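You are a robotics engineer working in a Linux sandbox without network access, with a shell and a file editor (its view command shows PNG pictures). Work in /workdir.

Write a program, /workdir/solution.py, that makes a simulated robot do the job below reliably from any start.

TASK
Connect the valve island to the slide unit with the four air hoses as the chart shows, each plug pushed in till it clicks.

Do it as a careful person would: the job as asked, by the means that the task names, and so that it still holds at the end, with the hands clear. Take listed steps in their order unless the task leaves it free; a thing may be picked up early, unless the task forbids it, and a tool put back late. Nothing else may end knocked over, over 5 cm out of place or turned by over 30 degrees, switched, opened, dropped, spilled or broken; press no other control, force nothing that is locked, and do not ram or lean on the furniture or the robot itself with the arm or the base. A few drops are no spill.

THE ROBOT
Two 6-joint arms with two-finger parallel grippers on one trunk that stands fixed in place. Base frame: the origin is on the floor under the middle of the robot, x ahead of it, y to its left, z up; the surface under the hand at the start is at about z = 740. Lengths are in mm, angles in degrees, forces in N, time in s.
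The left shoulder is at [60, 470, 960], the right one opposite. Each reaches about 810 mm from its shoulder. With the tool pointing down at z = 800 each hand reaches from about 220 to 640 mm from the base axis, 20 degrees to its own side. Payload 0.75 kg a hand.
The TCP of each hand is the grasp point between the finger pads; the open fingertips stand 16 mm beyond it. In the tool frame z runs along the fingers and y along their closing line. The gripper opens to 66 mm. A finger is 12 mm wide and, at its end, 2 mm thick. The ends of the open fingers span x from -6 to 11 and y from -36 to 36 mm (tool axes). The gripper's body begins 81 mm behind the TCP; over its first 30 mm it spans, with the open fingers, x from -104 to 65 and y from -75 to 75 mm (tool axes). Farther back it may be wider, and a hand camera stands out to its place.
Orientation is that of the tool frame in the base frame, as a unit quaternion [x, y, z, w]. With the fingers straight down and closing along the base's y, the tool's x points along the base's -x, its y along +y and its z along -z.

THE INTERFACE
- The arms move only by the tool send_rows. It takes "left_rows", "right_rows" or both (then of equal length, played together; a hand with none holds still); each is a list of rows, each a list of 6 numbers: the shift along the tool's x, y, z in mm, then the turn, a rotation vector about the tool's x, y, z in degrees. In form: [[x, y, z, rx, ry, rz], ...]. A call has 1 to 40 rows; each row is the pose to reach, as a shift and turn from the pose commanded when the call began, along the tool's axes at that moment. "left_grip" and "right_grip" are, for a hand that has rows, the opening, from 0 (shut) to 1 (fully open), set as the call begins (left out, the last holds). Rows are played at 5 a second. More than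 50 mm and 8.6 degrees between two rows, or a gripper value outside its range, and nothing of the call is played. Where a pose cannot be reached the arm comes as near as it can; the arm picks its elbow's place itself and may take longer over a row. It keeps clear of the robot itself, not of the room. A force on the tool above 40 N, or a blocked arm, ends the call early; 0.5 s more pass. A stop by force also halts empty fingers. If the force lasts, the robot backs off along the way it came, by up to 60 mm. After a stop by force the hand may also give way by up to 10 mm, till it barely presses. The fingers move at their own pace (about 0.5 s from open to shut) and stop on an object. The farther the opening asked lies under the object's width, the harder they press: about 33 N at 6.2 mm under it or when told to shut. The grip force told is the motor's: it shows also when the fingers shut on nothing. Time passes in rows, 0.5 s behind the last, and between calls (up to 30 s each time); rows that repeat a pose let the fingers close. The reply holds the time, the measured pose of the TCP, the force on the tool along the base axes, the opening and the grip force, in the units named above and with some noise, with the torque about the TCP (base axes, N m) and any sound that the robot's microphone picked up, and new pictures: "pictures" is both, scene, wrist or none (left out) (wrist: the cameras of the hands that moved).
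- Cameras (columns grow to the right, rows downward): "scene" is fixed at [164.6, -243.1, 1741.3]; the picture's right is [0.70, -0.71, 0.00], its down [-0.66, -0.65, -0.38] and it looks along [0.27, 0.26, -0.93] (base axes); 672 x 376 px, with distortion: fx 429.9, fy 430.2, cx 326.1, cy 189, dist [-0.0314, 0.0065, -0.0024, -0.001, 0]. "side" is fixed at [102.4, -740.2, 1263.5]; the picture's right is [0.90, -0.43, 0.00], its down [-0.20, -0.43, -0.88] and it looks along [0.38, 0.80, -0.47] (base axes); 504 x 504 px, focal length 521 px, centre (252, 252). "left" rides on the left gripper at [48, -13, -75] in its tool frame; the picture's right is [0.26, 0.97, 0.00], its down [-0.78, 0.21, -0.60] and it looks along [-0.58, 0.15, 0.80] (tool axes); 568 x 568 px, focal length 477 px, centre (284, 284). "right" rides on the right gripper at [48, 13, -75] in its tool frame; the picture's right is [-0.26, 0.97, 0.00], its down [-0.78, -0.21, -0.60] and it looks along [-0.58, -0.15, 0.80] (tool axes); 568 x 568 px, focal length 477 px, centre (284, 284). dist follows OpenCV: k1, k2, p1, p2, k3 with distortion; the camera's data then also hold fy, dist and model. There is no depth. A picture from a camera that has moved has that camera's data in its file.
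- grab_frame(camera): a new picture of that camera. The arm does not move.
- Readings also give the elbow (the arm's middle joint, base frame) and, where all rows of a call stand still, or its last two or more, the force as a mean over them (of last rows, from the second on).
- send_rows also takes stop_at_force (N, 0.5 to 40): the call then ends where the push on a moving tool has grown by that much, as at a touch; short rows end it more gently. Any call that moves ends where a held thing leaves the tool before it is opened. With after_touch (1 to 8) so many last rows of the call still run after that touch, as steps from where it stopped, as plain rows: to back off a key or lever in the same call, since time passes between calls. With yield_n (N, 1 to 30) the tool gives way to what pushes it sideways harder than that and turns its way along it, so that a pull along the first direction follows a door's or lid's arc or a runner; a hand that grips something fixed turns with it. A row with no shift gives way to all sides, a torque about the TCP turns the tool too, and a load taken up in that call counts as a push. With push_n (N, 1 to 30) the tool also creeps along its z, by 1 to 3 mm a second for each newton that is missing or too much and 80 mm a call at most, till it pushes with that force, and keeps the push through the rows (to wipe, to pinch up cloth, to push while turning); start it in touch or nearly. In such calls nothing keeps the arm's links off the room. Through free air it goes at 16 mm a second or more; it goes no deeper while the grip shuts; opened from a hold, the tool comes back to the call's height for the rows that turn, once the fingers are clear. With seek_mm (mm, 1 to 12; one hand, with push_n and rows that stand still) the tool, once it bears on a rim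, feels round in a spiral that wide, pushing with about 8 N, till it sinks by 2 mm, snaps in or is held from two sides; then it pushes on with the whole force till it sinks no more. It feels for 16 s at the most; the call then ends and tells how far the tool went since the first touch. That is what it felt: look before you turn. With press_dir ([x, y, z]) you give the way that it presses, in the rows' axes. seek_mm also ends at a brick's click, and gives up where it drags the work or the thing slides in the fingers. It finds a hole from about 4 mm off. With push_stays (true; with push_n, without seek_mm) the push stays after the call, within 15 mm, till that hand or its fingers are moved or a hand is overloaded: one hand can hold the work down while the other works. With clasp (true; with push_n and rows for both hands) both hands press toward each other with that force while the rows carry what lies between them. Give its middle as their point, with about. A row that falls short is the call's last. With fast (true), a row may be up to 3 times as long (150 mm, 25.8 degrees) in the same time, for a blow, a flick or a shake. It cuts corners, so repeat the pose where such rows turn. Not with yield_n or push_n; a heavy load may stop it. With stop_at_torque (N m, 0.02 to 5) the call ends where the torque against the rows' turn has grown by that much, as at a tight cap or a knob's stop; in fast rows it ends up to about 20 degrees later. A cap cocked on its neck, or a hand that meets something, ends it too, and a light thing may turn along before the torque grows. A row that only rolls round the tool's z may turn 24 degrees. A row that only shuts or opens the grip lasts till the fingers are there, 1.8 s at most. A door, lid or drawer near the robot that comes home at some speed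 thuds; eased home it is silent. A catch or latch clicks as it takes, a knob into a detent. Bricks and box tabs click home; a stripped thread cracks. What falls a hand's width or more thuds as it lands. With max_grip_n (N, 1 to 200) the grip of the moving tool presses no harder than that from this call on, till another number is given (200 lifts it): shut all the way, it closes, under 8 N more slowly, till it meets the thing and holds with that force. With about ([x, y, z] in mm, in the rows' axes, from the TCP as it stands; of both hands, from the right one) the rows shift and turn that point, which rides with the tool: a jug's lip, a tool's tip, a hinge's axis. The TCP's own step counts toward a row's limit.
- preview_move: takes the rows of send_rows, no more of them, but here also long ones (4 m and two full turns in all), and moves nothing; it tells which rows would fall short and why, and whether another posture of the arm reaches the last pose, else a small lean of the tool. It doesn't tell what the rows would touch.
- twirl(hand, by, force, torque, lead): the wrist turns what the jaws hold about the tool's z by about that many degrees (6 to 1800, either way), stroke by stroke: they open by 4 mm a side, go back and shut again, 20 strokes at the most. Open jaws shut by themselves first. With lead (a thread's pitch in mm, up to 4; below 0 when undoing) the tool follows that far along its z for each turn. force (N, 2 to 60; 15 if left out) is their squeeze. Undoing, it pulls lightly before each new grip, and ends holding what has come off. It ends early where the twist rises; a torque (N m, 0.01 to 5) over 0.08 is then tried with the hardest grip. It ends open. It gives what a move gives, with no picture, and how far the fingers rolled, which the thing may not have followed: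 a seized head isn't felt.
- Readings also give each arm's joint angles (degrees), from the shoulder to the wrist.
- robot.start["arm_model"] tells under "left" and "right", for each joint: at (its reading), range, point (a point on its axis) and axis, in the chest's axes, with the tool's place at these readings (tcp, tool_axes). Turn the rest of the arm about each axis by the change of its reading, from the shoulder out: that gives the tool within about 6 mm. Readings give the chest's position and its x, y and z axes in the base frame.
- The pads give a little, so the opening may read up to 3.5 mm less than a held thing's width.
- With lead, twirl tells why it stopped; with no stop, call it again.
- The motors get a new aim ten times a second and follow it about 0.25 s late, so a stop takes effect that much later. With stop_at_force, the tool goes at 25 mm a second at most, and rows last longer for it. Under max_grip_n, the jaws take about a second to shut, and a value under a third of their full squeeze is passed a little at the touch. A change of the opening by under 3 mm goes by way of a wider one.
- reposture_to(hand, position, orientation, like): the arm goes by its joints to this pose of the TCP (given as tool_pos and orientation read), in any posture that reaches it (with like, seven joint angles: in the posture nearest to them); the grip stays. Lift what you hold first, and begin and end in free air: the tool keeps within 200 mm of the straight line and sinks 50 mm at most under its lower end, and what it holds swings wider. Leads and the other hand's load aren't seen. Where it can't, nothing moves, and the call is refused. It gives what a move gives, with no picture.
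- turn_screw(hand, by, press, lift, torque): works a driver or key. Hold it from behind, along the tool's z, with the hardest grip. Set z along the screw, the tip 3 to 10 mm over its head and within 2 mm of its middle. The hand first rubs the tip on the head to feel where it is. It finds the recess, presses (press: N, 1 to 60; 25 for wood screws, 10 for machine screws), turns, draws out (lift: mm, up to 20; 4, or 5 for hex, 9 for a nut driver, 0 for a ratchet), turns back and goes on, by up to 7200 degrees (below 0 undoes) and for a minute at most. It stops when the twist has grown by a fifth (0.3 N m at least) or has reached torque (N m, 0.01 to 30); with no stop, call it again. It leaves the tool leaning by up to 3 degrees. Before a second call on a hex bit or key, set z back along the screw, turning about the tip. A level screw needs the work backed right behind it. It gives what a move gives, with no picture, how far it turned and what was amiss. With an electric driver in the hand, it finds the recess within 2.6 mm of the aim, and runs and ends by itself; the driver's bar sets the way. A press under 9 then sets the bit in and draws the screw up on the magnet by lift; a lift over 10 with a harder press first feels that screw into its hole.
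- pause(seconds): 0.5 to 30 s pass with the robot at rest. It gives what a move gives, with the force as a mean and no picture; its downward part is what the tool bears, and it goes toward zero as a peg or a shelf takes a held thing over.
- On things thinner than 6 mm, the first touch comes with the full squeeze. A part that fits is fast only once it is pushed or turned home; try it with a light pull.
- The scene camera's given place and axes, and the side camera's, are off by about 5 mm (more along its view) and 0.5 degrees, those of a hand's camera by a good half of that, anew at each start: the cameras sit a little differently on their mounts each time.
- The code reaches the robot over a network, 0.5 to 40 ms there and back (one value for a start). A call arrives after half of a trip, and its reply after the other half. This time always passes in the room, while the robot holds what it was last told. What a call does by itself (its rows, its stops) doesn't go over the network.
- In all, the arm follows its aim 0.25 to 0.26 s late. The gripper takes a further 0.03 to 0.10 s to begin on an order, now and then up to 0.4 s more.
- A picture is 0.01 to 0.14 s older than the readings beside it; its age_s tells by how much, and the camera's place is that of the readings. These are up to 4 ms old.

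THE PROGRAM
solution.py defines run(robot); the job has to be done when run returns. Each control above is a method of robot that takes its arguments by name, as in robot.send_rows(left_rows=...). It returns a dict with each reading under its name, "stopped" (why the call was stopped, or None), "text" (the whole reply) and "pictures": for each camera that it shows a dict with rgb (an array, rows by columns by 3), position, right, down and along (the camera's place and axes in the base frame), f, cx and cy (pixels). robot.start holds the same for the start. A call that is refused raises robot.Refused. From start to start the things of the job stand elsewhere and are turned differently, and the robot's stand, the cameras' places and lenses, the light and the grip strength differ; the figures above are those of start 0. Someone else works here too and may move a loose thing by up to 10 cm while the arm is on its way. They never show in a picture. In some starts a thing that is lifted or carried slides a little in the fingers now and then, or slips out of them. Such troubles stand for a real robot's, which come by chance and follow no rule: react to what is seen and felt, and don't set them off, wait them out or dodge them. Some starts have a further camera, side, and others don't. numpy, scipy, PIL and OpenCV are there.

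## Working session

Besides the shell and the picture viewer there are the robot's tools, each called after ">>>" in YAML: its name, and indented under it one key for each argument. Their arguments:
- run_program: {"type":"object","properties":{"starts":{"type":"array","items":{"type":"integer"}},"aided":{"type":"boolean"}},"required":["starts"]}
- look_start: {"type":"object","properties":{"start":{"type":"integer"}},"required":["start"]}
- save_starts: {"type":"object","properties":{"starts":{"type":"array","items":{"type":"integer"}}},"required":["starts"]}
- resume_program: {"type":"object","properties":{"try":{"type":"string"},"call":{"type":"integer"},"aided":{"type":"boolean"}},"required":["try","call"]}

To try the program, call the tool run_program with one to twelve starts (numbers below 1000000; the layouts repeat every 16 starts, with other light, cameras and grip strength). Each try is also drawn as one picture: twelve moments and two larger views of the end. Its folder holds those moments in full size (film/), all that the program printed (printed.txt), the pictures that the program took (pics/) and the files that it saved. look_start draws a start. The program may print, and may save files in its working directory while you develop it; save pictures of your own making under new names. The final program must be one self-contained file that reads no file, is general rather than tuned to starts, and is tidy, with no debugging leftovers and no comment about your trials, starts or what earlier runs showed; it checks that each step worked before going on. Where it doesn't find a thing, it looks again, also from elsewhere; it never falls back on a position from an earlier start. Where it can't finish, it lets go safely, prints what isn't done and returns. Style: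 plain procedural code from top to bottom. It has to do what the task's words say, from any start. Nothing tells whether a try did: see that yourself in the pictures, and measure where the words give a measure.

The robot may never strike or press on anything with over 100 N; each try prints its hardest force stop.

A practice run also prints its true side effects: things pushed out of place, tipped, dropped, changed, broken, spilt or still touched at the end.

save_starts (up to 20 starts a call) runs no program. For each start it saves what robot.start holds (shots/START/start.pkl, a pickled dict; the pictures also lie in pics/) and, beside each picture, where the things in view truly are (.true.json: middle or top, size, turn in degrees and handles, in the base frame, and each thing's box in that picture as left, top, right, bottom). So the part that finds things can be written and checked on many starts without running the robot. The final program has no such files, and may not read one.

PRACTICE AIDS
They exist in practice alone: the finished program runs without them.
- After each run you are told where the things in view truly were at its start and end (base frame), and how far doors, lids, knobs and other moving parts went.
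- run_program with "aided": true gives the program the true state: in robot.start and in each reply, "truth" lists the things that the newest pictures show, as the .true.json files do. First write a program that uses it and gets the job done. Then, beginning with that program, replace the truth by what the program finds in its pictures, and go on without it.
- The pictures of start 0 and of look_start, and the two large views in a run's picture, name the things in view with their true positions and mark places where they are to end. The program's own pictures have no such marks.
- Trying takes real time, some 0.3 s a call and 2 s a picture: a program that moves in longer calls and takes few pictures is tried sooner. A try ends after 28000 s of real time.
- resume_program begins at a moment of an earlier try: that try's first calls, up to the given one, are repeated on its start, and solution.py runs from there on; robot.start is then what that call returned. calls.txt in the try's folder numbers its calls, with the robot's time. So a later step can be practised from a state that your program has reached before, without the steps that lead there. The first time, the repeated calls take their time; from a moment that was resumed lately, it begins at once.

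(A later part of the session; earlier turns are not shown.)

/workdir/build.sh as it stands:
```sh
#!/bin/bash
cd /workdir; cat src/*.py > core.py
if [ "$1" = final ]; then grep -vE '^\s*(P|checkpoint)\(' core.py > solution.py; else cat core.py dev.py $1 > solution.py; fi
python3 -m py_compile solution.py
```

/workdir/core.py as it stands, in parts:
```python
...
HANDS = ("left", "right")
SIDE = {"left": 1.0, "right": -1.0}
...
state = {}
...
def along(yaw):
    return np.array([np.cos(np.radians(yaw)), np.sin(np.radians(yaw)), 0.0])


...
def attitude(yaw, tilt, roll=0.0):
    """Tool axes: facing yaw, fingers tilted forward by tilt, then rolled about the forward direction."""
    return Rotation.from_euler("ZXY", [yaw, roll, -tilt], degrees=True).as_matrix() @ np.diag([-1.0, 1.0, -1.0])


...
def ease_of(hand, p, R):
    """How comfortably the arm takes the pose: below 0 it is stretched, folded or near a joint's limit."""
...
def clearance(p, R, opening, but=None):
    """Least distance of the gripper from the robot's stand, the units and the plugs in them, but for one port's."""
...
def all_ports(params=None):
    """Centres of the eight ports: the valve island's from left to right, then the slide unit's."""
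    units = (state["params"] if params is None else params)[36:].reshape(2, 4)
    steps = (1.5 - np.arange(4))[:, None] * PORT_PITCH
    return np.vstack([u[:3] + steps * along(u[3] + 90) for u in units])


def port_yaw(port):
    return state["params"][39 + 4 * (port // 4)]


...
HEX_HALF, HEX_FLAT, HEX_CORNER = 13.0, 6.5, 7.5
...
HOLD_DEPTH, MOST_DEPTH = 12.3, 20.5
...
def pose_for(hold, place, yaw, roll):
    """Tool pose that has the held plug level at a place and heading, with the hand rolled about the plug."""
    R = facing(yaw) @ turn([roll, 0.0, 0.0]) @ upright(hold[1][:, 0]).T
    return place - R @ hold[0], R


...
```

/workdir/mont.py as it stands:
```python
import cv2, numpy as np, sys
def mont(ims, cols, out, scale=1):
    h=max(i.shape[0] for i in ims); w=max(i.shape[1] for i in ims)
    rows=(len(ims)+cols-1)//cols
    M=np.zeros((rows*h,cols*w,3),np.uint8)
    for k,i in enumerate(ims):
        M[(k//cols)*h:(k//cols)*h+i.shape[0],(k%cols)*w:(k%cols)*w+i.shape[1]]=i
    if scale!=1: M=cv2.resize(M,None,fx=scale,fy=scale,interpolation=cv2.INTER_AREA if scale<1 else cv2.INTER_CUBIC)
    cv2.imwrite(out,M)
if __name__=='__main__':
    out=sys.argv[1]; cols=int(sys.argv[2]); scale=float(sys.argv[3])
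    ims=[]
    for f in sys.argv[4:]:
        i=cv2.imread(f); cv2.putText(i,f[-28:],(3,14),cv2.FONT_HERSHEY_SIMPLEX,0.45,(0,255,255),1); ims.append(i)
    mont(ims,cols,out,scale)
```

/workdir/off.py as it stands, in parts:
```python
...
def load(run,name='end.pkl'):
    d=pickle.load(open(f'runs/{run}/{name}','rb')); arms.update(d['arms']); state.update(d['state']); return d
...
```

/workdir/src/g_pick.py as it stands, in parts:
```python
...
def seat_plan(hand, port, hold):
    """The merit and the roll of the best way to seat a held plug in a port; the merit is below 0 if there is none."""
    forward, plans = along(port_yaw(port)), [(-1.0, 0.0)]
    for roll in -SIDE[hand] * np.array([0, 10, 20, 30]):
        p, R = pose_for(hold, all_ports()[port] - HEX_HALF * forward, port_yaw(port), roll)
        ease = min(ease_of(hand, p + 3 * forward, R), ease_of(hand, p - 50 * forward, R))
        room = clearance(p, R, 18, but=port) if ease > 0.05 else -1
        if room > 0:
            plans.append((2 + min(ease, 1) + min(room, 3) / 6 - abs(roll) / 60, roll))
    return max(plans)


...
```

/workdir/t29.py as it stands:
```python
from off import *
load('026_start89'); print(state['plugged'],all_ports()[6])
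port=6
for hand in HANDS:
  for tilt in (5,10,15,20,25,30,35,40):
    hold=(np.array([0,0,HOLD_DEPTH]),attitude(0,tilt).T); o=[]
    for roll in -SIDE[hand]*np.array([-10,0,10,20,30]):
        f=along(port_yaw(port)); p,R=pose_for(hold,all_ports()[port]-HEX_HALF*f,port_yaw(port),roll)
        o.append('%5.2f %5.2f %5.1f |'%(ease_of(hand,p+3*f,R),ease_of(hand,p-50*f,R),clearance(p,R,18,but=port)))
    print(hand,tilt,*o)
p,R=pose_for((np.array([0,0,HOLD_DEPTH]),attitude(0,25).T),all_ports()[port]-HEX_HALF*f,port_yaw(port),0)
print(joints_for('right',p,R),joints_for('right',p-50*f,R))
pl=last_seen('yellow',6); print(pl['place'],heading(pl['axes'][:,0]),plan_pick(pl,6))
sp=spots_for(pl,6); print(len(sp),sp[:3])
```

```bash
cd /workdir; sed -n 185,220p src/c_move.py; cat src/e_plug.py src/f_scan.py src/f_tool.py
```

```text
    for way in (1, -1):
        inner = way * opening / 2
        root = (-29, 30, inner, inner + way * 27)
        parts += [((-3, 8, inner, inner + way * 2, FINGER_END), root + (-32,)), (root + (-32,), root + (-66,))]
    return parts


@lru_cache(maxsize=None)
def hand_points(opening):
    """Points that fill the gripper, in the tool frame."""
    points = []
    for near, far in np.array(BODY_PARTS + finger_parts(opening)):
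        counts = (np.abs([far[1] - far[0], far[3] - far[2], far[4] - near[4]]) / 15).astype(int) + 2
        for x0, x1, y0, y1, z in np.linspace(near, far, counts[2]):
            points += [(x, y, z) for x in np.linspace(x0, x1, counts[0]) for y in np.linspace(y0, y1, counts[1])]
    return np.array(points)


def clearance(p, R, opening, but=None):
    """Least distance of the gripper from the robot's stand, the units and the plugs in them, but for one port's."""
    points, gap = p + hand_points(round(opening)) @ R.T, np.inf
    things = [(np.zeros(3), 0.0, [STAND_BOX])]
    things += [(u[:3], u[3], UNIT_BOXES[i]) for i, u in enumerate(state["params"][36:].reshape(2, 4)) if state["units"][i]]
    things += [(all_ports()[port], port_yaw(port), [PLUGGED_BOX]) for port in state["plugged"] if port != but]
    for origin, yaw, boxes in things:
        local, boxes = ((points - origin) @ facing(yaw))[:, None], np.array(boxes)
        outside = np.maximum(boxes[:, :3] - local, local - boxes[:, 3:])
        gap = min(gap, (np.linalg.norm(np.maximum(outside, 0), axis=2) + np.minimum(outside.max(2), 0)).min())
    return gap


def height_of(p, R, opening):
    """How far the gripper's lowest point is above the bench."""
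    return p[2] + (hand_points(round(opening)) @ R[2]).min() - bench_z()




# ---------------------------------------------------------------- plugs

# A plug is a coloured hexagon with a brass stem in front and a brass ferrule behind. Its frame has
# its origin in the hexagon's middle, x toward the stem and z across two flats.
HEX_HALF, HEX_FLAT, HEX_CORNER = 13.0, 6.5, 7.5
STEM_RADIUS, STEM_TIP = 3.0, 25.0
HUES = {"red": (357, 16), "yellow": (55, 13), "green": (155, 22), "blue": (203, 21)}
# How uncertain a plug's pose is beforehand: shifts along and turns about its axes.
ON_BENCH = (5.0, 5.0, 0.4, 8.0, 2.0, 12.0)
SEEN_CLOSE = (2.0, 2.0, 0.3, 8.0, 2.0, 4.0)
IN_PORT = (3.0, 1.0, 0.4, 10.0, 1.5, 2.0)
# How far (pixels) the outline is sought in each round of a fit.
NEAR_SEARCH, WIDE_SEARCH = (10, 6, 4, 2.5, 2, 2), (18, 12, 8, 5, 3, 2, 2)


def colour_masks(image):
    hue, saturation, value = cv2.split(cv2.cvtColor(cv2.GaussianBlur(image, (0, 0), 0.8), cv2.COLOR_RGB2HSV))
    vivid = (saturation > 0.27) & (saturation * value > 14)
    masks = {name: vivid & (np.abs((hue - middle + 180) % 360 - 180) < width) for name, (middle, width) in HUES.items()}
    masks["brass"] = (np.abs(hue - 38) < 16) & (saturation > 0.17) & (saturation * value > 6)
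    return masks


def past_fingers(view):
    """Which pixels the hand's own fingers leave free."""
    (place, axes), free = camera_mount(view["hand"]), np.ones(view["image"].shape[:2], np.uint8)
    for part in finger_parts(view["opening"]):
        corners = np.array([(x, y, side[4]) for side in part for x in side[:2] for y in side[2:4]])
        pixels = to_pixels(view["hand"], (corners - place) @ axes).clip(-9000, 9000).astype(np.int32)
        cv2.fillConvexPoly(free, cv2.convexHull(pixels), 0)
    return cv2.erode(free, np.ones((9, 9), np.uint8)) > 0


def bench_map(view, centre, half, height):
    """The view's colour masks from above at a height over the bench, 1 mm to a cell, and the first cell's place."""
    corner = np.r_[centre[:2] - half, bench_z() + height]
    cells = np.stack(np.meshgrid(np.arange(2 * half + 1), np.arange(2 * half + 1), [0], indexing="ij"), -1)[:, :, 0]
    pixels = project(view, corner + cells).astype(np.float32)
    masks = colour_masks(view["image"])
    masks["seen"] = past_fingers(view)
    return {name: cv2.remap(mask.astype(np.float32), pixels, None, cv2.INTER_LINEAR) for name, mask in masks.items()}, corner


def strip(cells, middle, direction, lengthwise, across):
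    """The cells of a map in a rectangle along a direction."""
    u, v = np.meshgrid(np.arange(*lengthwise), np.arange(*across), indexing="ij")
    points = middle + u[..., None] * direction + v[..., None] * [-direction[1], direction[0]]
    return sample(cells, points[..., ::-1])


def neighbours(maps, colour, middle, direction):
    """Whether another colour lies where fingers would close on a piece of this one: to its right, and to its left."""
    others = sum(strip(maps[name], middle, direction, (-14, 15), (-13, 14)) for name in HUES if name != colour)
    return others[:, :13].mean() > 0.04, others[:, 14:].mean() > 0.04


def find_plugs(view):
    """Colour and pose of each whole plug that lies on the bench in the view."""
    centre = on_level(view, arms[view["hand"]]["centre"] - [0, 130], bench_z())[0]
    maps, corner = bench_map(view, centre, 330, HEX_FLAT)
    plugs = []
    for colour in HUES:
        solid = cv2.morphologyEx((maps[colour] > 0.5).astype(np.uint8), cv2.MORPH_CLOSE, np.ones((3, 3), np.uint8))
        solid = cv2.morphologyEx(solid, cv2.MORPH_OPEN, cv2.getStructuringElement(cv2.MORPH_ELLIPSE, (11, 11)))
        count, labels = cv2.connectedComponents(solid)
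        for label in range(1, count):
            cells = np.argwhere(labels == label)
            middle = cells.mean(0)
            spread, axes = np.linalg.eigh(np.cov(cells.T))
            width, length = np.sqrt(12 * spread)
            if not (10 < width < 23 and 20 < length < 46 and length > 1.25 * width):
                continue
            if strip(maps["seen"], middle, axes[:, 1], (-36, 37), (-8, 9)).min() < 0.5:
                continue
            ends = []
            for direction in (axes[:, 1], -axes[:, 1]):
                hose = strip(maps[colour], middle, -direction, (31, 48), (-12, 13)).sum(1).clip(0, 4).mean() / 4
                brass = strip(np.maximum(maps["brass"], maps[colour]), middle, -direction, (17, 23), (-6, 7)).mean()
                ends.append((hose + brass, direction))
            direction, place = max(ends, key=lambda end: end[0])[1], corner + np.r_[middle, 0]
            if strip(maps["brass"], middle, direction, (-28, 29), (-6, 7)).sum() > 25 and not behind_port(view, place):
                place, axes, quality = fit_plug(view, colour, place, facing(heading(direction)), ON_BENCH, NEAR_SEARCH)
                if quality > 0.5:
                    crowded = any(neighbours(maps, colour, middle, direction))
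                    plugs.append(dict(colour=colour, place=place, axes=axes, crowded=crowded))
    return plugs


def behind_port(view, place):
    """Whether a plug in a port stands on the line of sight to this place."""
    sight = unit(place - view["pose"][0])
    return any(np.linalg.norm(np.cross(all_ports()[port] - HEX_HALF * along(port_yaw(port)) - place, sight)) < 11
               for port in state["plugged"])


def outline(eye):
    """Points on the hexagon's outline as seen from eye, and the way their edges run, all in the plug's frame."""
    angles = np.radians(60 * np.arange(7))
    rim = HEX_CORNER * np.c_[np.zeros(7), np.cos(angles), np.sin(angles)]
    shown = unit(rim[:-1] + rim[1:]) @ eye > HEX_FLAT
    end, edges = np.array([HEX_HALF, 0.0, 0.0]), []
    for i in range(6):
        if shown[i] != shown[i - 1]:
            edges.append((rim[i] - end, rim[i] + end, 12))
        edges += [(rim[i] + way * end, rim[i + 1] + way * end, 4) for way in (1, -1) if shown[i] != (way * eye[0] > HEX_HALF)]
    points = np.vstack([a + (np.arange(n)[:, None] + 0.8) / (n + 0.6) * (b - a) for a, b, n in edges])
    runs = np.vstack([np.tile(unit(b - a), (n, 1)) for a, b, n in edges])
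    sight = points[:, None] + unit(eye - points)[:, None] * np.arange(1, 30)[:, None]
    radius = np.where(sight[..., 0] > 0, 3.8, np.interp(sight[..., 0], [-23, -18], [3.8, 6.3]))
    hidden = (np.abs(sight[..., 0]) > HEX_HALF) & (np.linalg.norm(sight[..., 1:], axis=2) < radius)
    return points[~hidden.any(1)], runs[~hidden.any(1)]


def tint(image, colour):
    """How much of the colour each pixel has, apart from its grey."""
    hue = np.radians(HUES[colour][0] + (20 if colour == "yellow" else 0))
    return image @ np.cos(hue - np.radians([0, 120, 240])).astype(np.float32)


def edge_offsets(tinted, pixels, normals, reach):
    """How far along each normal the colour ends, and how much of it there is to end."""
    steps = np.arange(-reach - 3, reach + 3.01, 0.5)
    profile = sample(tinted, pixels[:, None] + steps[:, None] * normals[:, None])
    inside, outside = profile[:, :-12], profile[:, 12:]
    drop = (profile[:, 4:-8] - profile[:, 8:-4]) * (outside < 0.6 * inside)
    best, each = drop.argmax(1), np.arange(len(pixels))
    window = profile[each[:, None], best[:, None] + np.arange(13)]
    high, low = window[:, :3].mean(1), window[:, -3:].mean(1)
    filled = ((window - low[:, None]) / np.maximum(high - low, 1e-3)[:, None]).clip(0, 1).mean(1)
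    return steps[best + 6] + 6.5 * (filled - 0.5), (high - low) * (drop[each, best] > 0)


def fit_plug(view, colour, place, axes, spread, reaches):
    """Fits the plug's pose to its outline, from a guess that is uncertain by spread (shifts and turns in its frame).

    Returns the pose and the share of the outline that was found where it should be.
    """
    tinted, eye = tint(cv2.GaussianBlur(view["image"], (0, 0), 0.7), colour), view["pose"][0]
    change = np.zeros(6)

    def pixels_at(points, change):
        return project(view, place + (change[:3] + points @ turn(change[3:]).T) @ axes.T)

    for reach in reaches:
        points, runs = outline(turn(change[3:]).T @ ((eye - place) @ axes - change[:3]))
        pixels = pixels_at(points, change)
        normals = unit(pixels_at(points + runs, change) - pixels)[:, ::-1] * [1, -1]
        normals *= np.sign(((pixels - pixels.mean(0)) * normals).sum(1))[:, None]
        offsets, strength = edge_offsets(tinted, pixels, normals, reach)
        usable = (strength > max(0.25 * np.percentile(strength, 75), 6)) & (np.abs(pixels - 283.5) < 281).all(1)
        J = np.array([((pixels_at(points, change + 0.01 * e) - pixels) * normals).sum(1) / 0.01 for e in np.eye(6)]).T
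        step = np.zeros(6)
        for scale in (reach, reach / 2, reach / 3, reach / 3):
            weight = usable / (1 + ((offsets - J @ step) / scale) ** 2) ** 2 / max(1.0, reach / 2) ** 2
            step = np.linalg.solve(J.T @ (weight[:, None] * J) + np.diag(np.array(spread) ** -2.0),
                                   J.T @ (weight * offsets) - change / np.square(spread))
        change += step
    found = usable & (np.abs(offsets - J @ step) < 1.2)
    return place + axes @ change[:3], axes @ turn(change[3:]), found.mean()


def best_fit(view, colour, guesses, spread, reaches):
    return max((fit_plug(view, colour, *guess, spread, reaches) for guess in guesses), key=lambda fit: fit[2])


# ---------------------------------------------------------------- finding the loose plugs

def note_plugs(view):
    """Keeps the plugs that a view shows, in place of the nearest earlier sightings, and returns them."""
    found = find_plugs(view)
    for plug in found:
        same = [p for p in loose(plug["colour"]) if not any(p is new for new in found)]
        nearest = min(same, key=lambda p: np.linalg.norm(p["place"] - plug["place"]), default=None)
        if nearest and np.linalg.norm(nearest["place"] - plug["place"]) < 200:
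            forget(nearest)
        state["plugs"].append(plug)
    return found


def forget(plug):
    state["plugs"] = [p for p in state["plugs"] if p is not plug]


def loose(colour):
    return [plug for plug in state["plugs"] if plug["colour"] == colour]


def look_down(target, distance, yaw=0.0):
    """A view from above by whichever arm can take it, the nearer one first."""
    for hand in sorted(HANDS, key=lambda hand: -SIDE[hand] * (target[1] - all_ports()[:, 1].mean())):
        attitudes = [(yaw - SIDE[hand] * swing, tilt, -SIDE[hand] * roll)
                     for tilt, swing, roll in ((-15, 0, 0), (-5, 0, 0), (-5, 20, 10), (5, 30, 10), (15, 45, 10))]
        view = look_at(hand, target, distance, attitudes)
        if view:
            return view
    return None


def bench_spots(share):
    """A row of places across the bench, this share of the way from the robot's stand to the units."""
    middle = all_ports().mean(0)
    x = STAND_BOX[3] + share * (middle[0] - STAND_BOX[3])
    return [np.array([x, middle[1] + y, bench_z()]) for y in (400, 280, 160, 0, -140, -260, -380)]


def scan_bench():
    for spot in bench_spots(0.5):
        view = look_down(spot, 400)
        if view:
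            note_plugs(view)


def last_seen(colour, port):
    """The latest sighting of the loose plug that is meant for this port, or None."""
    return max(loose(colour), key=lambda plug: plug["place"][1] * (1 if port < 4 else -1), default=None)


def locate(colour, port):
    """A fresh sighting of a loose plug of this colour: first where the one for this port lay, then all over the bench."""
    last = last_seen(colour, port)
    near = last["place"] if last else all_ports()[port]
    looks = [(spot, distance) for share, distance in ((0.5, 400), (0.25, 330), (0.83, 330))
             for spot in bench_spots(share)]
    looks.sort(key=lambda look: abs(look[0][1] - near[1]))
    forget(last)
    for spot, distance in ([(near, 330)] if last else []) + looks:
        view = look_down(spot, distance)
        found = [plug for plug in note_plugs(view) if plug["colour"] == colour] if view else []
        P('locate',colour,spot,view and view['name'],[(p['place'],round(heading(p['axes'][:,0])),p['crowded']) for p in found])
        if found:
            return min(found, key=lambda plug: np.linalg.norm(plug["place"] - near))
    return None


# ---------------------------------------------------------------- seeing the plug in the hand

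# A hold is the plug's pose in the tool frame. Changes of it are shifts along and turns about the plug's axes.
HOLD_SPREAD = np.array([2.5, 0.5, 0.8, 1e3, 4.0, 2.0])
HOLD_GRID = np.array(list(product(np.arange(-7, 7.1, 1.4), [0], range(-3, 4), (-15, 0, 15, 30), range(-15, 16, 3), (-3, 0, 3))))
# Rims that show as arcs: place along the plug, radius, half of the arc, and number of points.
ARCS = ((-22.0, 3.0, 60, 5), (-13.6, 5.2, 90, 9), (24.7, 2.9, 50, 5))


def upright(axis):
    """Plug axes in the tool frame for a plug along this axis: y across the fingers and z toward the wrist."""
    across = -np.sign(axis[0]) * unit(np.array([0.0, 1.0, 0.0]) - axis[1] * axis)
    return np.array([axis, across, np.cross(axis, across)]).T


def edge_maps(image):
    """For twelve directions: how clearly each pixel lies on an edge across that direction (0 to 1)."""
    log, (u, v), maps = np.log(image + 25), np.meshgrid(np.arange(-8, 9), np.arange(-8, 9)), []
    for angle in np.radians(15 * np.arange(12)):
        across, lengthwise = u * np.cos(angle) + v * np.sin(angle), v * np.cos(angle) - u * np.sin(angle)
        kernel = across * np.exp(-(across / 0.9) ** 2 / 2 - (lengthwise / 2.5) ** 2 / 2)
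        slope = np.linalg.norm(cv2.filter2D(log, -1, (kernel / (kernel * across).sum()).astype(np.float32)), axis=2)
        maps.append(slope / (slope + 0.05))
    return np.array(maps)


@lru_cache(maxsize=None)
def plug_edges():
    """Points and their edges' directions on the hexagon and on the arcs, and the two faces at each hexagon point."""
    angles, end = np.radians(60 * np.arange(7)), np.array([HEX_HALF - 0.25, 0.0, 0.0])
    rim, hexagon, faces, arcs = (HEX_CORNER - 0.1) * np.c_[np.zeros(7), np.cos(angles), np.sin(angles)], [], [], []
    for i in range(6):
        for a, b, count, beside in ((rim[i] - end, rim[i] + end, 6, i - 1), (rim[i] + end, rim[i + 1] + end, 3, i),
                                    (rim[i] - end, rim[i + 1] - end, 3, i)):
            hexagon += [(a + (k + 0.5) / count * (b - a), unit(b - a)) for k in range(count)]
            faces += [(i, beside)] * count
    for x, radius, half, count in ARCS:
        for t in np.radians(np.linspace(-half, half, count)):
            arcs.append(((x, radius * np.sin(t), radius * np.cos(t)), (0, np.cos(t), -np.sin(t))))
    return np.array(hexagon), np.array(arcs), np.array(faces), unit(rim[:-1] + rim[1:])


def hold_scores(hand, maps, hold, changes):
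    """How well the picture's edges bear out each change of a hold."""
    (hexagon, arcs, faces, normals), (eye, camera) = plug_edges(), camera_mount(hand)
    spun = hold[1] @ Rotation.from_euler("ZYX", changes[:, :2:-1], degrees=True).as_matrix()
    unspun = hold[1] @ Rotation.from_euler("ZY", changes[:, :3:-1], degrees=True).as_matrix()
    centres = hold[0] + changes[:, :3] @ hold[1].T - eye
    shown = ((-np.einsum("nij,ni->nj", spun, centres) @ normals.T - HEX_FLAT) / 20).clip(0, 1)
    scores = -0.5 * np.log1p((changes / HOLD_SPREAD) ** 2).sum(1)
    for axes, edges, weights in ((spun, hexagon, shown[:, faces].max(2)), (unspun, arcs, 1.0)):
        turned = np.swapaxes(axes, 1, 2) @ camera
        seen = edges[:, 0] @ turned + (centres @ camera)[:, None]
        pixels = to_pixels(hand, seen)
        run = to_pixels(hand, seen + edges[:, 1] @ turned) - pixels
        direction = np.round(np.degrees(np.arctan2(run[..., 0], -run[..., 1])) / 15) % 12
        found = map_coordinates(maps, [direction, pixels[..., 1], pixels[..., 0]], order=1, mode="nearest")
        scores += (weights * (found - 0.25)).sum(1)
    return scores


def see_hold(view, hold):
    """The hold as a view shows it, sought round an earlier one; None if the plug cannot be made out."""
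    hand, maps, chance = view["hand"], edge_maps(view["image"][:440]), np.random.default_rng(0)
    soft, sharp = gaussian_filter(maps, (0, 2, 2)), gaussian_filter(maps, (0, 0.6, 0.6))
    for _ in range(2):
        hold = hold[0] * [1, 0, 1], upright(unit(hold[1][:, 0] * [1, 0, 1]))
        changes = HOLD_GRID[np.argsort(-hold_scores(hand, soft, hold, HOLD_GRID))[:16]]
        for size in np.geomspace(1, 0.12, 14):
            trials = changes + size * chance.normal(size=(60, 1, 6)) * [0.8, 0.25, 0.4, 4, 1.5, 1.2]
            trials[0] = changes
            scores = hold_scores(hand, soft if size > 0.6 else sharp, hold, trials.reshape(-1, 6)).reshape(60, -1)
            changes = trials[scores.argmax(0), np.arange(16)]
        change = changes[scores.max(0).argmax()]
        hold = hold[0] + hold[1] @ change[:3], hold[1] @ Rotation.from_euler("ZY", change[:3:-1], degrees=True).as_matrix()
        P(' hold',view['name'],hold[0],'tilt',np.degrees(np.arcsin(hold[1][2,0])),'tip',hold[0]+25*hold[1][:,0],'w',view['opening'],'change',change,'score',scores.max())
        if scores.max() > 17 and (np.abs(change) < 2.5 * HOLD_SPREAD).all():
            break
    return hold if scores.max() > 14 else None
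```

```bash
cd /workdir; cat off.py dev.py full.py exp12.py summ.py; ls runs | tail -20
```

```text
import pickle,numpy as np,cv2,glob,os
from core import *
import core
from mont import mont
np.set_printoptions(suppress=True,linewidth=200,precision=2)
def load(run,name='end.pkl'):
    d=pickle.load(open(f'runs/{run}/{name}','rb')); arms.update(d['arms']); state.update(d['state']); return d
def view(path):
    path=path.rsplit('.',1)[0]
    v=pickle.load(open(path+'.pkl','rb')); v.setdefault('opening',v.get('width',66)); v['image']=cv2.imread(path+'.png')[...,::-1].astype(np.float32)+4; return v
def img(v,s=1,gain=1):
    im=np.clip((v['image']-4)*gain,0,255).astype(np.uint8)[...,::-1].copy()
    return cv2.resize(im,None,fx=s,fy=s,interpolation=cv2.INTER_CUBIC) if s!=1 else im
def draw_plug(v,place,axes,s=4,half=90,gain=1.2,text=''):
    c=project(v,place).astype(int); x0,y0=np.clip(c-half,0,568-2*half)
    im=cv2.resize(img(v,1,gain)[y0:y0+2*half,x0:x0+2*half],None,fx=s,fy=s,interpolation=cv2.INTER_CUBIC)
    f=lambda p:tuple(np.round((p-[x0,y0]+0.5)*s).astype(int))
    if 'debug' in v:
        for p,n,o,u,g in zip(*v['debug']):
            cv2.circle(im,f(p),1,(255,255,255),-1)
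            if u: cv2.circle(im,f(p+o*n),2,(255,0,255) if g else (0,0,255),1)
    t=np.linspace(0,6.3,30)
    for x,r in ((STEM_TIP,2.4),(STEM_TIP-1,3)):
        for p in project(v,place+np.c_[np.full(30,x),r*np.cos(t),r*np.sin(t)]@axes.T): cv2.circle(im,f(p),1,(255,255,0),-1)
    cv2.putText(im,text,(3,16),0,0.55,(0,255,255),1)
    return im
def eul(R): return Rotation.from_matrix(R).as_euler('ZYX',degrees=True)

# ======== development harness
import pickle as _pk, time as _time, os as _os
np.set_printoptions(suppress=True,linewidth=220,precision=2)
_F=open('out.txt','w'); _os.makedirs('snap',exist_ok=True)
_N={'call':0,'snap':0}; _MOVES=[]
def P(*a):
    a=[str(x).replace('np.float64','').replace('array','').replace('np.int64','') if isinstance(x,(list,dict,tuple)) else x for x in a]
    print('[%d %.0fs]'%(_N['call'],state.get('reply',{}).get('t',0)),*[round(float(x),2) if isinstance(x,(float,np.floating)) else x for x in a],file=_F,flush=True)
class _Rob:
    def __init__(s,r): s.r=r; s.start=r.start; s.Refused=r.Refused
    def __getattr__(s,n):
        def f(**k):
            out=getattr(s.r,n)(**k); _N['call']+=1
            if out.get('stopped'): P('STOPPED',out['stopped'])
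            odd=[l for l in out['text'].split('\n') if not any(l.startswith(p) for p in ('t:','left_','right_','chest','stops so far','left joints allow','right joints allow','truth'))]
            if odd: P('TEXT',odd)
            if out.get('truth'): _N['truth']=out['truth']
            return out
        return f
_snapshot=snapshot
def snapshot(hand):
    v=_snapshot(hand); _N['snap']+=1; v['name']='%04d_%s'%(_N['call'],hand[0])
    cv2.imwrite('snap/%s.png'%v['name'],np.clip(v['image']-4,0,255).astype(np.uint8)[...,::-1])
    _pk.dump(dict(hand=hand,q=v['q'],pose=v['pose'],params=state['params'].copy(),truth=_N.get('truth'),opening=state['reply'][hand+'_width'],plugged=dict(state['plugged'])),open('snap/%s.pkl'%v['name'],'wb'))
    return v
_learn=learn_friction
def learn_friction(hand,start,goal,side):
    _MOVES.append((hand,start,goal,side.copy(),arms[hand]['q'],arms[hand]['sent'],gravity_load(hand,goal),np.linalg.norm(true_pose(hand,goal)[0]-true_pose(hand)[0]),np.r_[state['reply'][hand+'_contact_force'],state['reply'][hand+'_wrist_torque']]))
    _learn(hand,start,goal,side)
def _dump():
    _pk.dump(dict(arms=arms,state={k:v for k,v in state.items() if k not in ('robot','reply')},moves=_MOVES),open('end.pkl','wb'))
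def _wrap(fn):
    def run(robot):
        try: fn(_Rob(robot))
        finally: _dump()
    return run
def truth_plugs(colour):
    return [np.array(t['centre']) for t in _N['truth'] if t['name']==colour+' plug']
def checkpoint(name):
    P('CHECKPOINT',name,_N['call'])
    _pk.dump(dict(arms=arms,state={k:v for k,v in state.items() if k not in ('robot','reply')},call=_N['call']),open('cp_%s.pkl'%name,'wb'))
def restore(robot,path):
    d=_pk.load(open(path,'rb')); arms.update(d['arms']); [a.setdefault('adrift',False) for a in arms.values()]; state.update(d['state']); [p.setdefault('crowded',False) for p in state['plugs']]; state['robot']=robot; _N['call']=d['call']; take_reply(robot.start)
    if 'truth' in robot.start: _N['truth']=robot.start['truth']
def report():
    P(state['params'][:18]);P(state['params'][18:36]);P(state['params'][36:]);P([(v['hand'][0],len(v['ports'])) for v in state['views']],np.std(ring_misses(state['params'])))
def rd(h):
    r=state['reply']; return 'p',true_pose(h)[0],'F',np.array(r[h+'_contact_force']),'T',np.array(r[h+'_wrist_torque']),'w',r[h+'_width'],'g',r[h+'_grip_force']
run=_wrap(run)
_push=push_home; _try=try_hole; _faults={}
def try_hole(job,aim):
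    if _faults.get(job['port']) in ('drop','fake'):
        kind=_faults.pop(job['port']); P('FAULT',kind,job['port']); grip(job['hand'],20)
        if kind=='fake': _faults['fake']=1; return True,np.zeros(2)
        return False,np.zeros(2)
    return _try(job,aim)
def push_home(job):
    if _faults.pop('fake',0): return True
    if _faults.get(job['port']) in ('half','lost'):
        kind=_faults.pop(job['port']); P('FAULT',kind,job['port'])
        move(job['hand'],*stem_pose(job,np.r_[6.5,stem_offset(job)[1:]]),20,push=3*along(port_yaw(job['port'])))
        move(job['hand'],*stem_pose(job,stem_offset(job)),20,push=np.zeros(3))
        if kind=='lost': grip(job['hand'],20)
        return kind=='half'
    return _push(job)
def _exp(robot):
    _faults.update({2:'drop',4:'half',6:'fake',1:'lost'})
    _run(robot)
_run=run
run=_wrap(_exp)
import sys,re,glob
for run in sorted(glob.glob('runs/%s_*'%sys.argv[1])):
    L=open(run+'/out.txt').read().split('\n'); o=[]
    for l in L:
        c=re.match(r'\[(\d+)',l); c=c.group(1) if c else ''
        if m:=re.search(r"PLAN (\w+) (\d) (\w+) (.*)",l):
            p=eval(m.group(4)); o.append('\n  @%s %s%s '%(c,m.group(1)[0],m.group(2))+('NOPLAN' if not p else '%s t%d r%d%s%s'%(p['hand'][0],p['tilt'],p['roll'],' tw' if p['twist'] else '','' if m.group(3)=='True' else ' RELOC')))
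        elif m:=re.search(r'SEATED \d \w+ attempt (\d+)',l): o.append('OK%s'%m.group(1))
        elif m:=re.search(r'gripped (\S+)',l):
            if not 11<float(m.group(1))<15.2: o.append('W'+m.group(1))
        elif m:=re.search(r'hover .* (\S+)$',l):
            if float(m.group(1))<0.4: o.append('HOVERFAIL')
        elif m:=re.search(r'score (\S+)',l):
            if float(m.group(1))<17: o.append('S'+m.group(1))
        elif 'locate' in l and l.endswith('[]'): o.append('?')
        elif 'put down' in l: o.append('PUT')
        elif 'STOPPED' in l: o.append('STOP@%s(%s)'%(c,l.split('):')[-1][:40]))
        elif 'DRAG' in l: o.append('DRAG'+('none' if l.endswith('None') else ''))
        elif 'FAULT' in l or 'no touch' in l or 'no way' in l or 'RESEAT' in l: o.append(l)
        elif 'heard' in l and 'snap' not in l: o.append('@'+c+l.split('heard')[1][:24])
        elif 'CHECK ' in l: o.append('\n  '+l[:150])
        elif 'END' in l: o.append('\n  END@%s %d'%(c,l.count(':')))
    t=' '.join(o).split('\n')
    t=[x for x in t if '-v' in sys.argv or not re.match(r'\s*@\d+ \w\d \w t\d+ r-?\d+ OK0\s*$',x)]
    print(run[5:],' |'.join(x.strip() for x in t))
023_start82
023_start83
023_start84
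023_start85
023_start90
023_start91
024_start107
024_start86
024_start87
024_start88
024_start89
024_start92
024_start93
024_start94
024_start95
025_start82
025_start87
026_start87
026_start89
026_start91
```

```bash
cd /workdir; cat src/*.py > core.py; python3 t29.py; python3 - <<'E'
import pickle,glob,numpy as np
np.set_printoptions(suppress=True,precision=1,linewidth=200)
seen={}
for f in sorted(glob.glob('runs/02[0-4]_start*/end.pkl')):
    s=int(f.split('start')[1].split('/')[0]); d=pickle.load(open(f,'rb'))
    seen[s%16]=(f,d['state']['params'][36:])
for k in sorted(seen): print(k,*seen[k])
E
```

```text
{5: 'green', 1: 'yellow', 3: 'green', 2: 'red', 4: 'red', 7: 'blue', 0: 'blue'} [ 478.23 -355.34  781.58]
left 5 -13.96 -13.15  -6.6 | -12.63 -11.79  -4.3 | -11.30 -10.43  -9.4 | -10.02 -9.11  -9.4 | -8.82 -7.88 -12.0 |
left 10 -13.65 -12.88 -11.8 | -12.32 -11.52 -11.8 | -11.00 -10.17 -11.8 | -9.72 -8.85 -11.8 | -8.53 -7.63 -11.8 |
left 15 -13.35 -12.61  -9.6 | -12.03 -11.27  -8.0 | -10.72 -9.93 -12.0 | -9.46 -8.63 -12.0 | -8.28 -7.42 -12.0 |
left 20 -13.05 -12.34  -3.2 | -11.76 -11.03  -2.6 | -10.48 -9.72  -7.8 | -9.24 -8.45 -11.1 | -8.08 -7.27 -11.1 |
left 25 -12.76 -12.09  -0.1 | -11.51 -10.82   1.7 | -10.26 -9.54  -1.1 | -9.06 -8.31  -9.3 | -7.94 -7.17  -9.3 |
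left 30 -12.48 -11.85   4.8 | -11.28 -10.62   8.7 | -10.08 -9.40   2.6 | -8.92 -8.22  -3.5 | -7.85 -7.12  -4.0 |
left 35 -12.22 -11.62   7.3 | -11.07 -10.45   8.6 | -9.93 -9.29   7.3 | -8.84 -8.17   2.0 | -7.82 -7.13   0.1 |
left 40 -11.97 -11.40   5.7 | -10.89 -10.31   8.5 | -9.82 -9.22   5.7 | -8.80 -8.17   2.9 | -7.85 -7.20  -1.3 |
right 5  2.75  2.34  -9.4 |  2.29  1.82  -4.3 |  2.06  1.58  -6.6 |  2.14  1.69  -6.6 |  2.49  2.13 -12.0 |
right 10  2.23  1.86 -11.8 |  1.70  1.26 -11.8 |  1.44  0.97 -11.8 |  1.56  1.15 -10.9 |  2.00  1.70  -7.9 |
right 15  1.72  1.42 -12.0 |  1.10  0.70  -8.0 |  0.81  0.34  -9.6 |  0.99  0.63  -8.9 |  1.55  1.34  -3.5 |
right 20  1.26  1.04  -7.8 |  0.53  0.18  -2.6 |  0.15 -0.31  -3.2 |  0.46  0.19  -3.9 |  1.19  0.88  -0.8 |
right 25  0.89  0.79  -1.1 |  0.01 -0.20   1.7 | -0.51 -0.96  -0.1 |  0.05 -0.02  -0.8 |  0.69  0.14  -1.2 |
right 30  0.68  0.73   2.6 | -0.28 -0.19   8.7 | -1.28 -1.71   4.8 | -0.16 -1.07   2.9 | -0.09 -0.60  -0.1 |
right 35  0.70  0.60   7.3 | -0.11 -0.41   8.6 | -1.93 -2.43   7.3 | -1.39 -3.01   2.0 | -0.84 -1.25   0.1 |
right 40  0.18  0.01   5.7 | -0.79 -0.93   8.5 | -2.65 -3.19   5.7 | -3.12 -0.07   2.9 | -1.45 -0.20  -1.3 |
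[ 19.01  21.07 123.97 -33.88  13.94  50.36] [ 22.32  15.73 134.27 -52.01  11.62  71.81]
[ 364.38 -362.51  749.11] -4.282837515670388 None
280 [(array([ 332.28, -362.51,  749.11]), np.float64(-4.282837515670388)), (array([ 332.28, -462.51,  749.11]), np.float64(-4.282837515670388)), (array([ 297.28, -462.51,  749.11]), np.float64(-4.282837515670388))]
0 runs/023_start80/end.pkl [ 528.3   80.8  777.4   -0.9  524.4 -189.4  777.4   -0.9]
1 runs/023_start81/end.pkl [ 525.9   38.3  780.2    0.5  528.5 -231.6  780.2    0.5]
2 runs/023_start82/end.pkl [ 529.5  -61.4  776.9    0.4  531.5 -331.5  776.9    0.4]
3 runs/023_start83/end.pkl [ 528.3  -14.9  783.2   -0.1  528.1 -284.8  783.2   -0. ]
4 runs/023_start84/end.pkl [ 578.4  -20.4  779.4   -0.5  576.1 -290.6  779.4   -0.5]
5 runs/023_start85/end.pkl [ 526.    41.2  779.8    0.6  529.  -228.7  779.9    0.7]
6 runs/024_start86/end.pkl [ 479.3  -13.   781.4    0.2  480.4 -283.2  781.4    0.3]
7 runs/024_start87/end.pkl [ 576.6  -18.2  777.9   -0.5  573.9 -288.5  777.9   -0.6]
8 runs/024_start88/end.pkl [ 477.3   82.2  782.3   -0.8  473.7 -188.2  782.4   -0.7]
9 runs/024_start89/end.pkl [ 475.7  -63.5  781.5    0.4  477.2 -333.7  781.5    0.3]
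10 runs/023_start90/end.pkl [ 531.1  -62.7  780.2    0.3  532.6 -332.6  780.2    0.3]
11 runs/024_start107/end.pkl [ 572.8  -13.5  777.1    0.2  573.8 -283.6  777.1    0.2]
12 runs/024_start92/end.pkl [ 525.7   36.2  780.2   -0.1  525.5 -233.8  780.2   -0.1]
13 runs/024_start93/end.pkl [ 529.6  -14.   780.4   -0.1  529.3 -283.9  780.4   -0.1]
14 runs/024_start94/end.pkl [ 478.1   90.5  780.1    0.4  480.  -179.6  780.2    0.4]
15 runs/024_start95/end.pkl [ 535.5   76.7  781.3   -0.8  531.9 -193.1  781.3   -0.8]
```

```bash
cd /workdir; cat > t30.py <<'E'
from off import *
import sys
rolls=eval(sys.argv[1])
seen={}
for f in sorted(glob.glob('runs/02[0-4]_start*/end.pkl')):
    s=int(f.split('start')[1].split('/')[0]); seen[s%16]=f.split('/')[1]
def plan(hand,port,hold):
    forward, plans = along(port_yaw(port)), [(-1.0, 0.0)]
    for roll in -SIDE[hand] * np.array(rolls):
        p, R = pose_for(hold, all_ports()[port] - HEX_HALF * forward, port_yaw(port), roll)
        ease = min(ease_of(hand, p + 3 * forward, R), ease_of(hand, p - 50 * forward, R))
        room = clearance(p, R, 18, but=port) if ease > 0.05 else -1
        if room > 0:
            plans.append((2 + min(ease, 1) + min(room, 3) / 6 - abs(roll) / 60, roll))
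    return max(plans)
for k in sorted(seen):
    load(seen[k]); o=[]
    state['plugged']={p:'red' for p in range(8)}
    for port in range(8):
        s=''
        for hand in HANDS:
            ok=[t for t in (20,25,30,35,40) if plan(hand,port,(np.array([0,0,HOLD_DEPTH]),attitude(0,t).T))[0]>0]
            s+=hand[0]+str(len(ok))
        o.append(s)
    print(k,state['params'][36:38].round(),*o)
E
python3 t30.py "[0,10,20,30]"; echo; python3 t30.py "[0,10,20,30,-10,-20]"; echo;  python3 t30.py "[0,5,10,15,20,30,-5,-10,-15,-20]"
```

```text
0 [528.  81.] l5r0 l5r0 l5r4 l5r5 l0r4 l0r4 l0r4 l0r5
1 [526.  38.] l5r0 l5r3 l5r5 l5r5 l0r4 l0r4 l0r4 l0r4
2 [529. -61.] l5r5 l5r5 l1r5 l0r5 l0r4 l0r3 l0r1 l0r3
3 [528. -15.] l5r4 l5r5 l5r5 l1r5 l0r4 l0r4 l0r2 l0r2
4 [578. -20.] l5r1 l5r4 l1r5 l0r5 l0r4 l0r4 l0r2 l0r3
5 [526.  41.] l5r0 l5r3 l5r5 l5r5 l0r4 l0r4 l0r4 l0r4
6 [479. -13.] l5r5 l5r5 l5r5 l5r5 l0r4 l0r4 l0r3 l0r2
7 [577. -18.] l5r1 l5r4 l1r5 l0r5 l0r4 l0r4 l0r2 l0r3
8 [477.  82.] l5r0 l5r1 l5r5 l5r5 l3r4 l0r4 l0r4 l0r5
9 [476. -63.] l5r5 l5r5 l5r5 l0r5 l0r4 l0r3 l0r0 l0r2
10 [531. -63.] l5r5 l5r5 l1r5 l0r5 l0r4 l0r3 l0r1 l0r3
11 [573. -14.] l5r1 l5r4 l1r5 l0r5 l0r4 l0r4 l0r4 l0r3
12 [526.  36.] l5r0 l5r3 l5r5 l5r5 l0r4 l0r4 l0r4 l0r3
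13 [530. -14.] l5r4 l5r5 l5r5 l1r5 l0r4 l0r4 l0r3 l0r2
14 [478.  90.] l5r0 l5r1 l5r5 l5r5 l4r4 l0r4 l0r4 l0r5
15 [536.  77.] l5r0 l5r0 l5r4 l5r5 l0r4 l0r4 l0r4 l0r5

0 [528.  81.] l5r0 l5r0 l5r4 l5r5 l0r5 l0r4 l0r4 l0r5
1 [526.  38.] l5r0 l5r3 l5r5 l5r5 l0r5 l0r4 l0r4 l0r5
2 [529. -61.] l5r5 l5r5 l1r5 l0r5 l0r5 l0r4 l0r4 l0r5
3 [528. -15.] l5r4 l5r5 l5r5 l1r5 l0r5 l0r4 l0r4 l0r5
4 [578. -20.] l5r1 l5r4 l1r5 l0r5 l0r5 l0r4 l0r4 l0r5
5 [526.  41.] l5r0 l5r3 l5r5 l5r5 l0r5 l0r4 l0r4 l0r5
6 [479. -13.] l5r5 l5r5 l5r5 l5r5 l0r5 l0r4 l0r4 l0r5
7 [577. -18.] l5r1 l5r4 l1r5 l0r5 l0r5 l0r4 l0r4 l0r5
8 [477.  82.] l5r0 l5r1 l5r5 l5r5 l3r5 l0r4 l0r4 l0r5
9 [476. -63.] l5r5 l5r5 l5r5 l0r5 l0r5 l0r4 l0r3 l0r5
10 [531. -63.] l5r5 l5r5 l1r5 l0r5 l0r5 l0r4 l0r4 l0r5
11 [573. -14.] l5r1 l5r4 l1r5 l0r5 l0r5 l0r4 l0r4 l0r5
12 [526.  36.] l5r0 l5r3 l5r5 l5r5 l0r5 l0r4 l0r4 l0r5
13 [530. -14.] l5r4 l5r5 l5r5 l1r5 l0r5 l0r4 l0r4 l0r5
14 [478.  90.] l5r0 l5r1 l5r5 l5r5 l4r5 l0r4 l0r4 l0r5
15 [536.  77.] l5r0 l5r0 l5r4 l5r5 l0r5 l0r4 l0r4 l0r5

0 [528.  81.] l5r0 l5r0 l5r4 l5r5 l0r5 l0r4 l0r4 l0r5
1 [526.  38.] l5r0 l5r3 l5r5 l5r5 l0r5 l0r4 l0r4 l0r5
2 [529. -61.] l5r5 l5r5 l1r5 l0r5 l0r5 l0r4 l0r4 l0r5
3 [528. -15.] l5r4 l5r5 l5r5 l1r5 l0r5 l0r4 l0r4 l0r5
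4 [578. -20.] l5r1 l5r4 l1r5 l0r5 l0r5 l0r4 l0r4 l0r5
5 [526.  41.] l5r0 l5r3 l5r5 l5r5 l0r5 l0r4 l0r4 l0r5
6 [479. -13.] l5r5 l5r5 l5r5 l5r5 l0r5 l0r4 l0r4 l0r5
7 [577. -18.] l5r1 l5r4 l1r5 l0r5 l0r5 l0r4 l0r4 l0r5
8 [477.  82.] l5r0 l5r1 l5r5 l5r5 l3r5 l0r4 l0r4 l0r5
9 [476. -63.] l5r5 l5r5 l5r5 l0r5 l0r5 l0r4 l0r3 l0r5
10 [531. -63.] l5r5 l5r5 l1r5 l0r5 l0r5 l0r4 l0r4 l0r5
11 [573. -14.] l5r1 l5r4 l1r5 l0r5 l0r5 l0r4 l0r4 l0r5
12 [526.  36.] l5r0 l5r3 l5r5 l5r5 l0r5 l0r4 l0r4 l0r5
13 [530. -14.] l5r4 l5r5 l5r5 l1r5 l0r5 l0r4 l0r4 l0r5
14 [478.  90.] l5r0 l5r1 l5r5 l5r5 l4r5 l0r4 l0r4 l0r5
15 [536.  77.] l5r0 l5r0 l5r4 l5r5 l0r5 l0r4 l0r4 l0r5
```

```bash
cd /workdir; sed -i 's/for roll in -SIDE\[hand\] \* np.array(\[0, 10, 20, 30\]):/for roll in -SIDE[hand] * np.array([0, 10, 20, 30, -10, -20]):/' src/g_pick.py; grep -n "for roll in -SIDE" src/g_pick.py; ./build.sh final; awk 'length>120{print FILENAME": "FNR": "length": "$0}' solution.py; python3 -m pyflakes solution.py 2>&1 | head; python3 -m pycodestyle --max-line-length=120 solution.py 2>&1 | head -30; wc -l solution.py
```

```text
21:    for roll in -SIDE[hand] * np.array([0, 10, 20, 30, -10, -20]):
solution.py: 326: 121:     ((0, -100, -40, 60, 100, 38), (8, -100, 0, 52, 100, 78), (18, -55, 0, 42, 55, 114), (125, -300, -40, 400, 300, 300)))
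solution.py: 330: 122: BODY_PARTS = [((-32, 25, -79, 79, -66), (-32, 25, -79, 79, -95)), ((-105, -60, -26, 26, -79), (-105, -40, -26, 26, -135)),
solution.py: 359: 123:     things += [(u[:3], u[3], UNIT_BOXES[i]) for i, u in enumerate(state["params"][36:].reshape(2, 4)) if state["units"][i]]
solution.py: 628: 123:                 state["params"][36 + 4 * index:40 + 4 * index] = np.r_[places.mean(0), heading(places[0] - places[3]) - 90]
solution.py: 677: 123:     if not (find_unit("left") and study_unit("left", 0, 7) >= 3 and find_unit("right") and study_unit("right", 1, 7) >= 3):
solution.py: 726: 125:     return {name: cv2.remap(mask.astype(np.float32), pixels, None, cv2.INTER_LINEAR) for name, mask in masks.items()}, corner
solution.py: 790: 126:         edges += [(rim[i] + way * end, rim[i + 1] + way * end, 4) for way in (1, -1) if shown[i] != (way * eye[0] > HEX_HALF)]
solution.py: 904: 122:     """A fresh sighting of a loose plug of this colour: first where the one for this port lay, then all over the bench."""
solution.py: 923: 128: HOLD_GRID = np.array(list(product(np.arange(-7, 7.1, 1.4), [0], range(-3, 4), (-15, 0, 15, 30), range(-15, 16, 3), (-3, 0, 3))))
solution.py: 993: 123:         hold = hold[0] + hold[1] @ change[:3], hold[1] @ Rotation.from_euler("ZY", change[:3:-1], degrees=True).as_matrix()
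solution.py: 1045: 125:                 plan["merit"] = seat + min(ease, 1) + min(room, 10) / 10 - abs(roll) / 20 - abs(tilt - 26) / 30 - twist / 500
solution.py: 1147: 127:             if all(plan_pick(dict(place=place + 10 * along(yaw + swing), axes=facing(yaw + swing)), port) for swing in swings):
solution.py: 1348: 125:     holds = [(hand, (np.array([0, 0, HOLD_DEPTH - 2]), attitude(0, tilt).T)) for hand in HANDS for tilt in SEATING_GRASPS[0]]
python3.13: No module named pyflakes
python3.13: No module named pycodestyle
1484 solution.py
```

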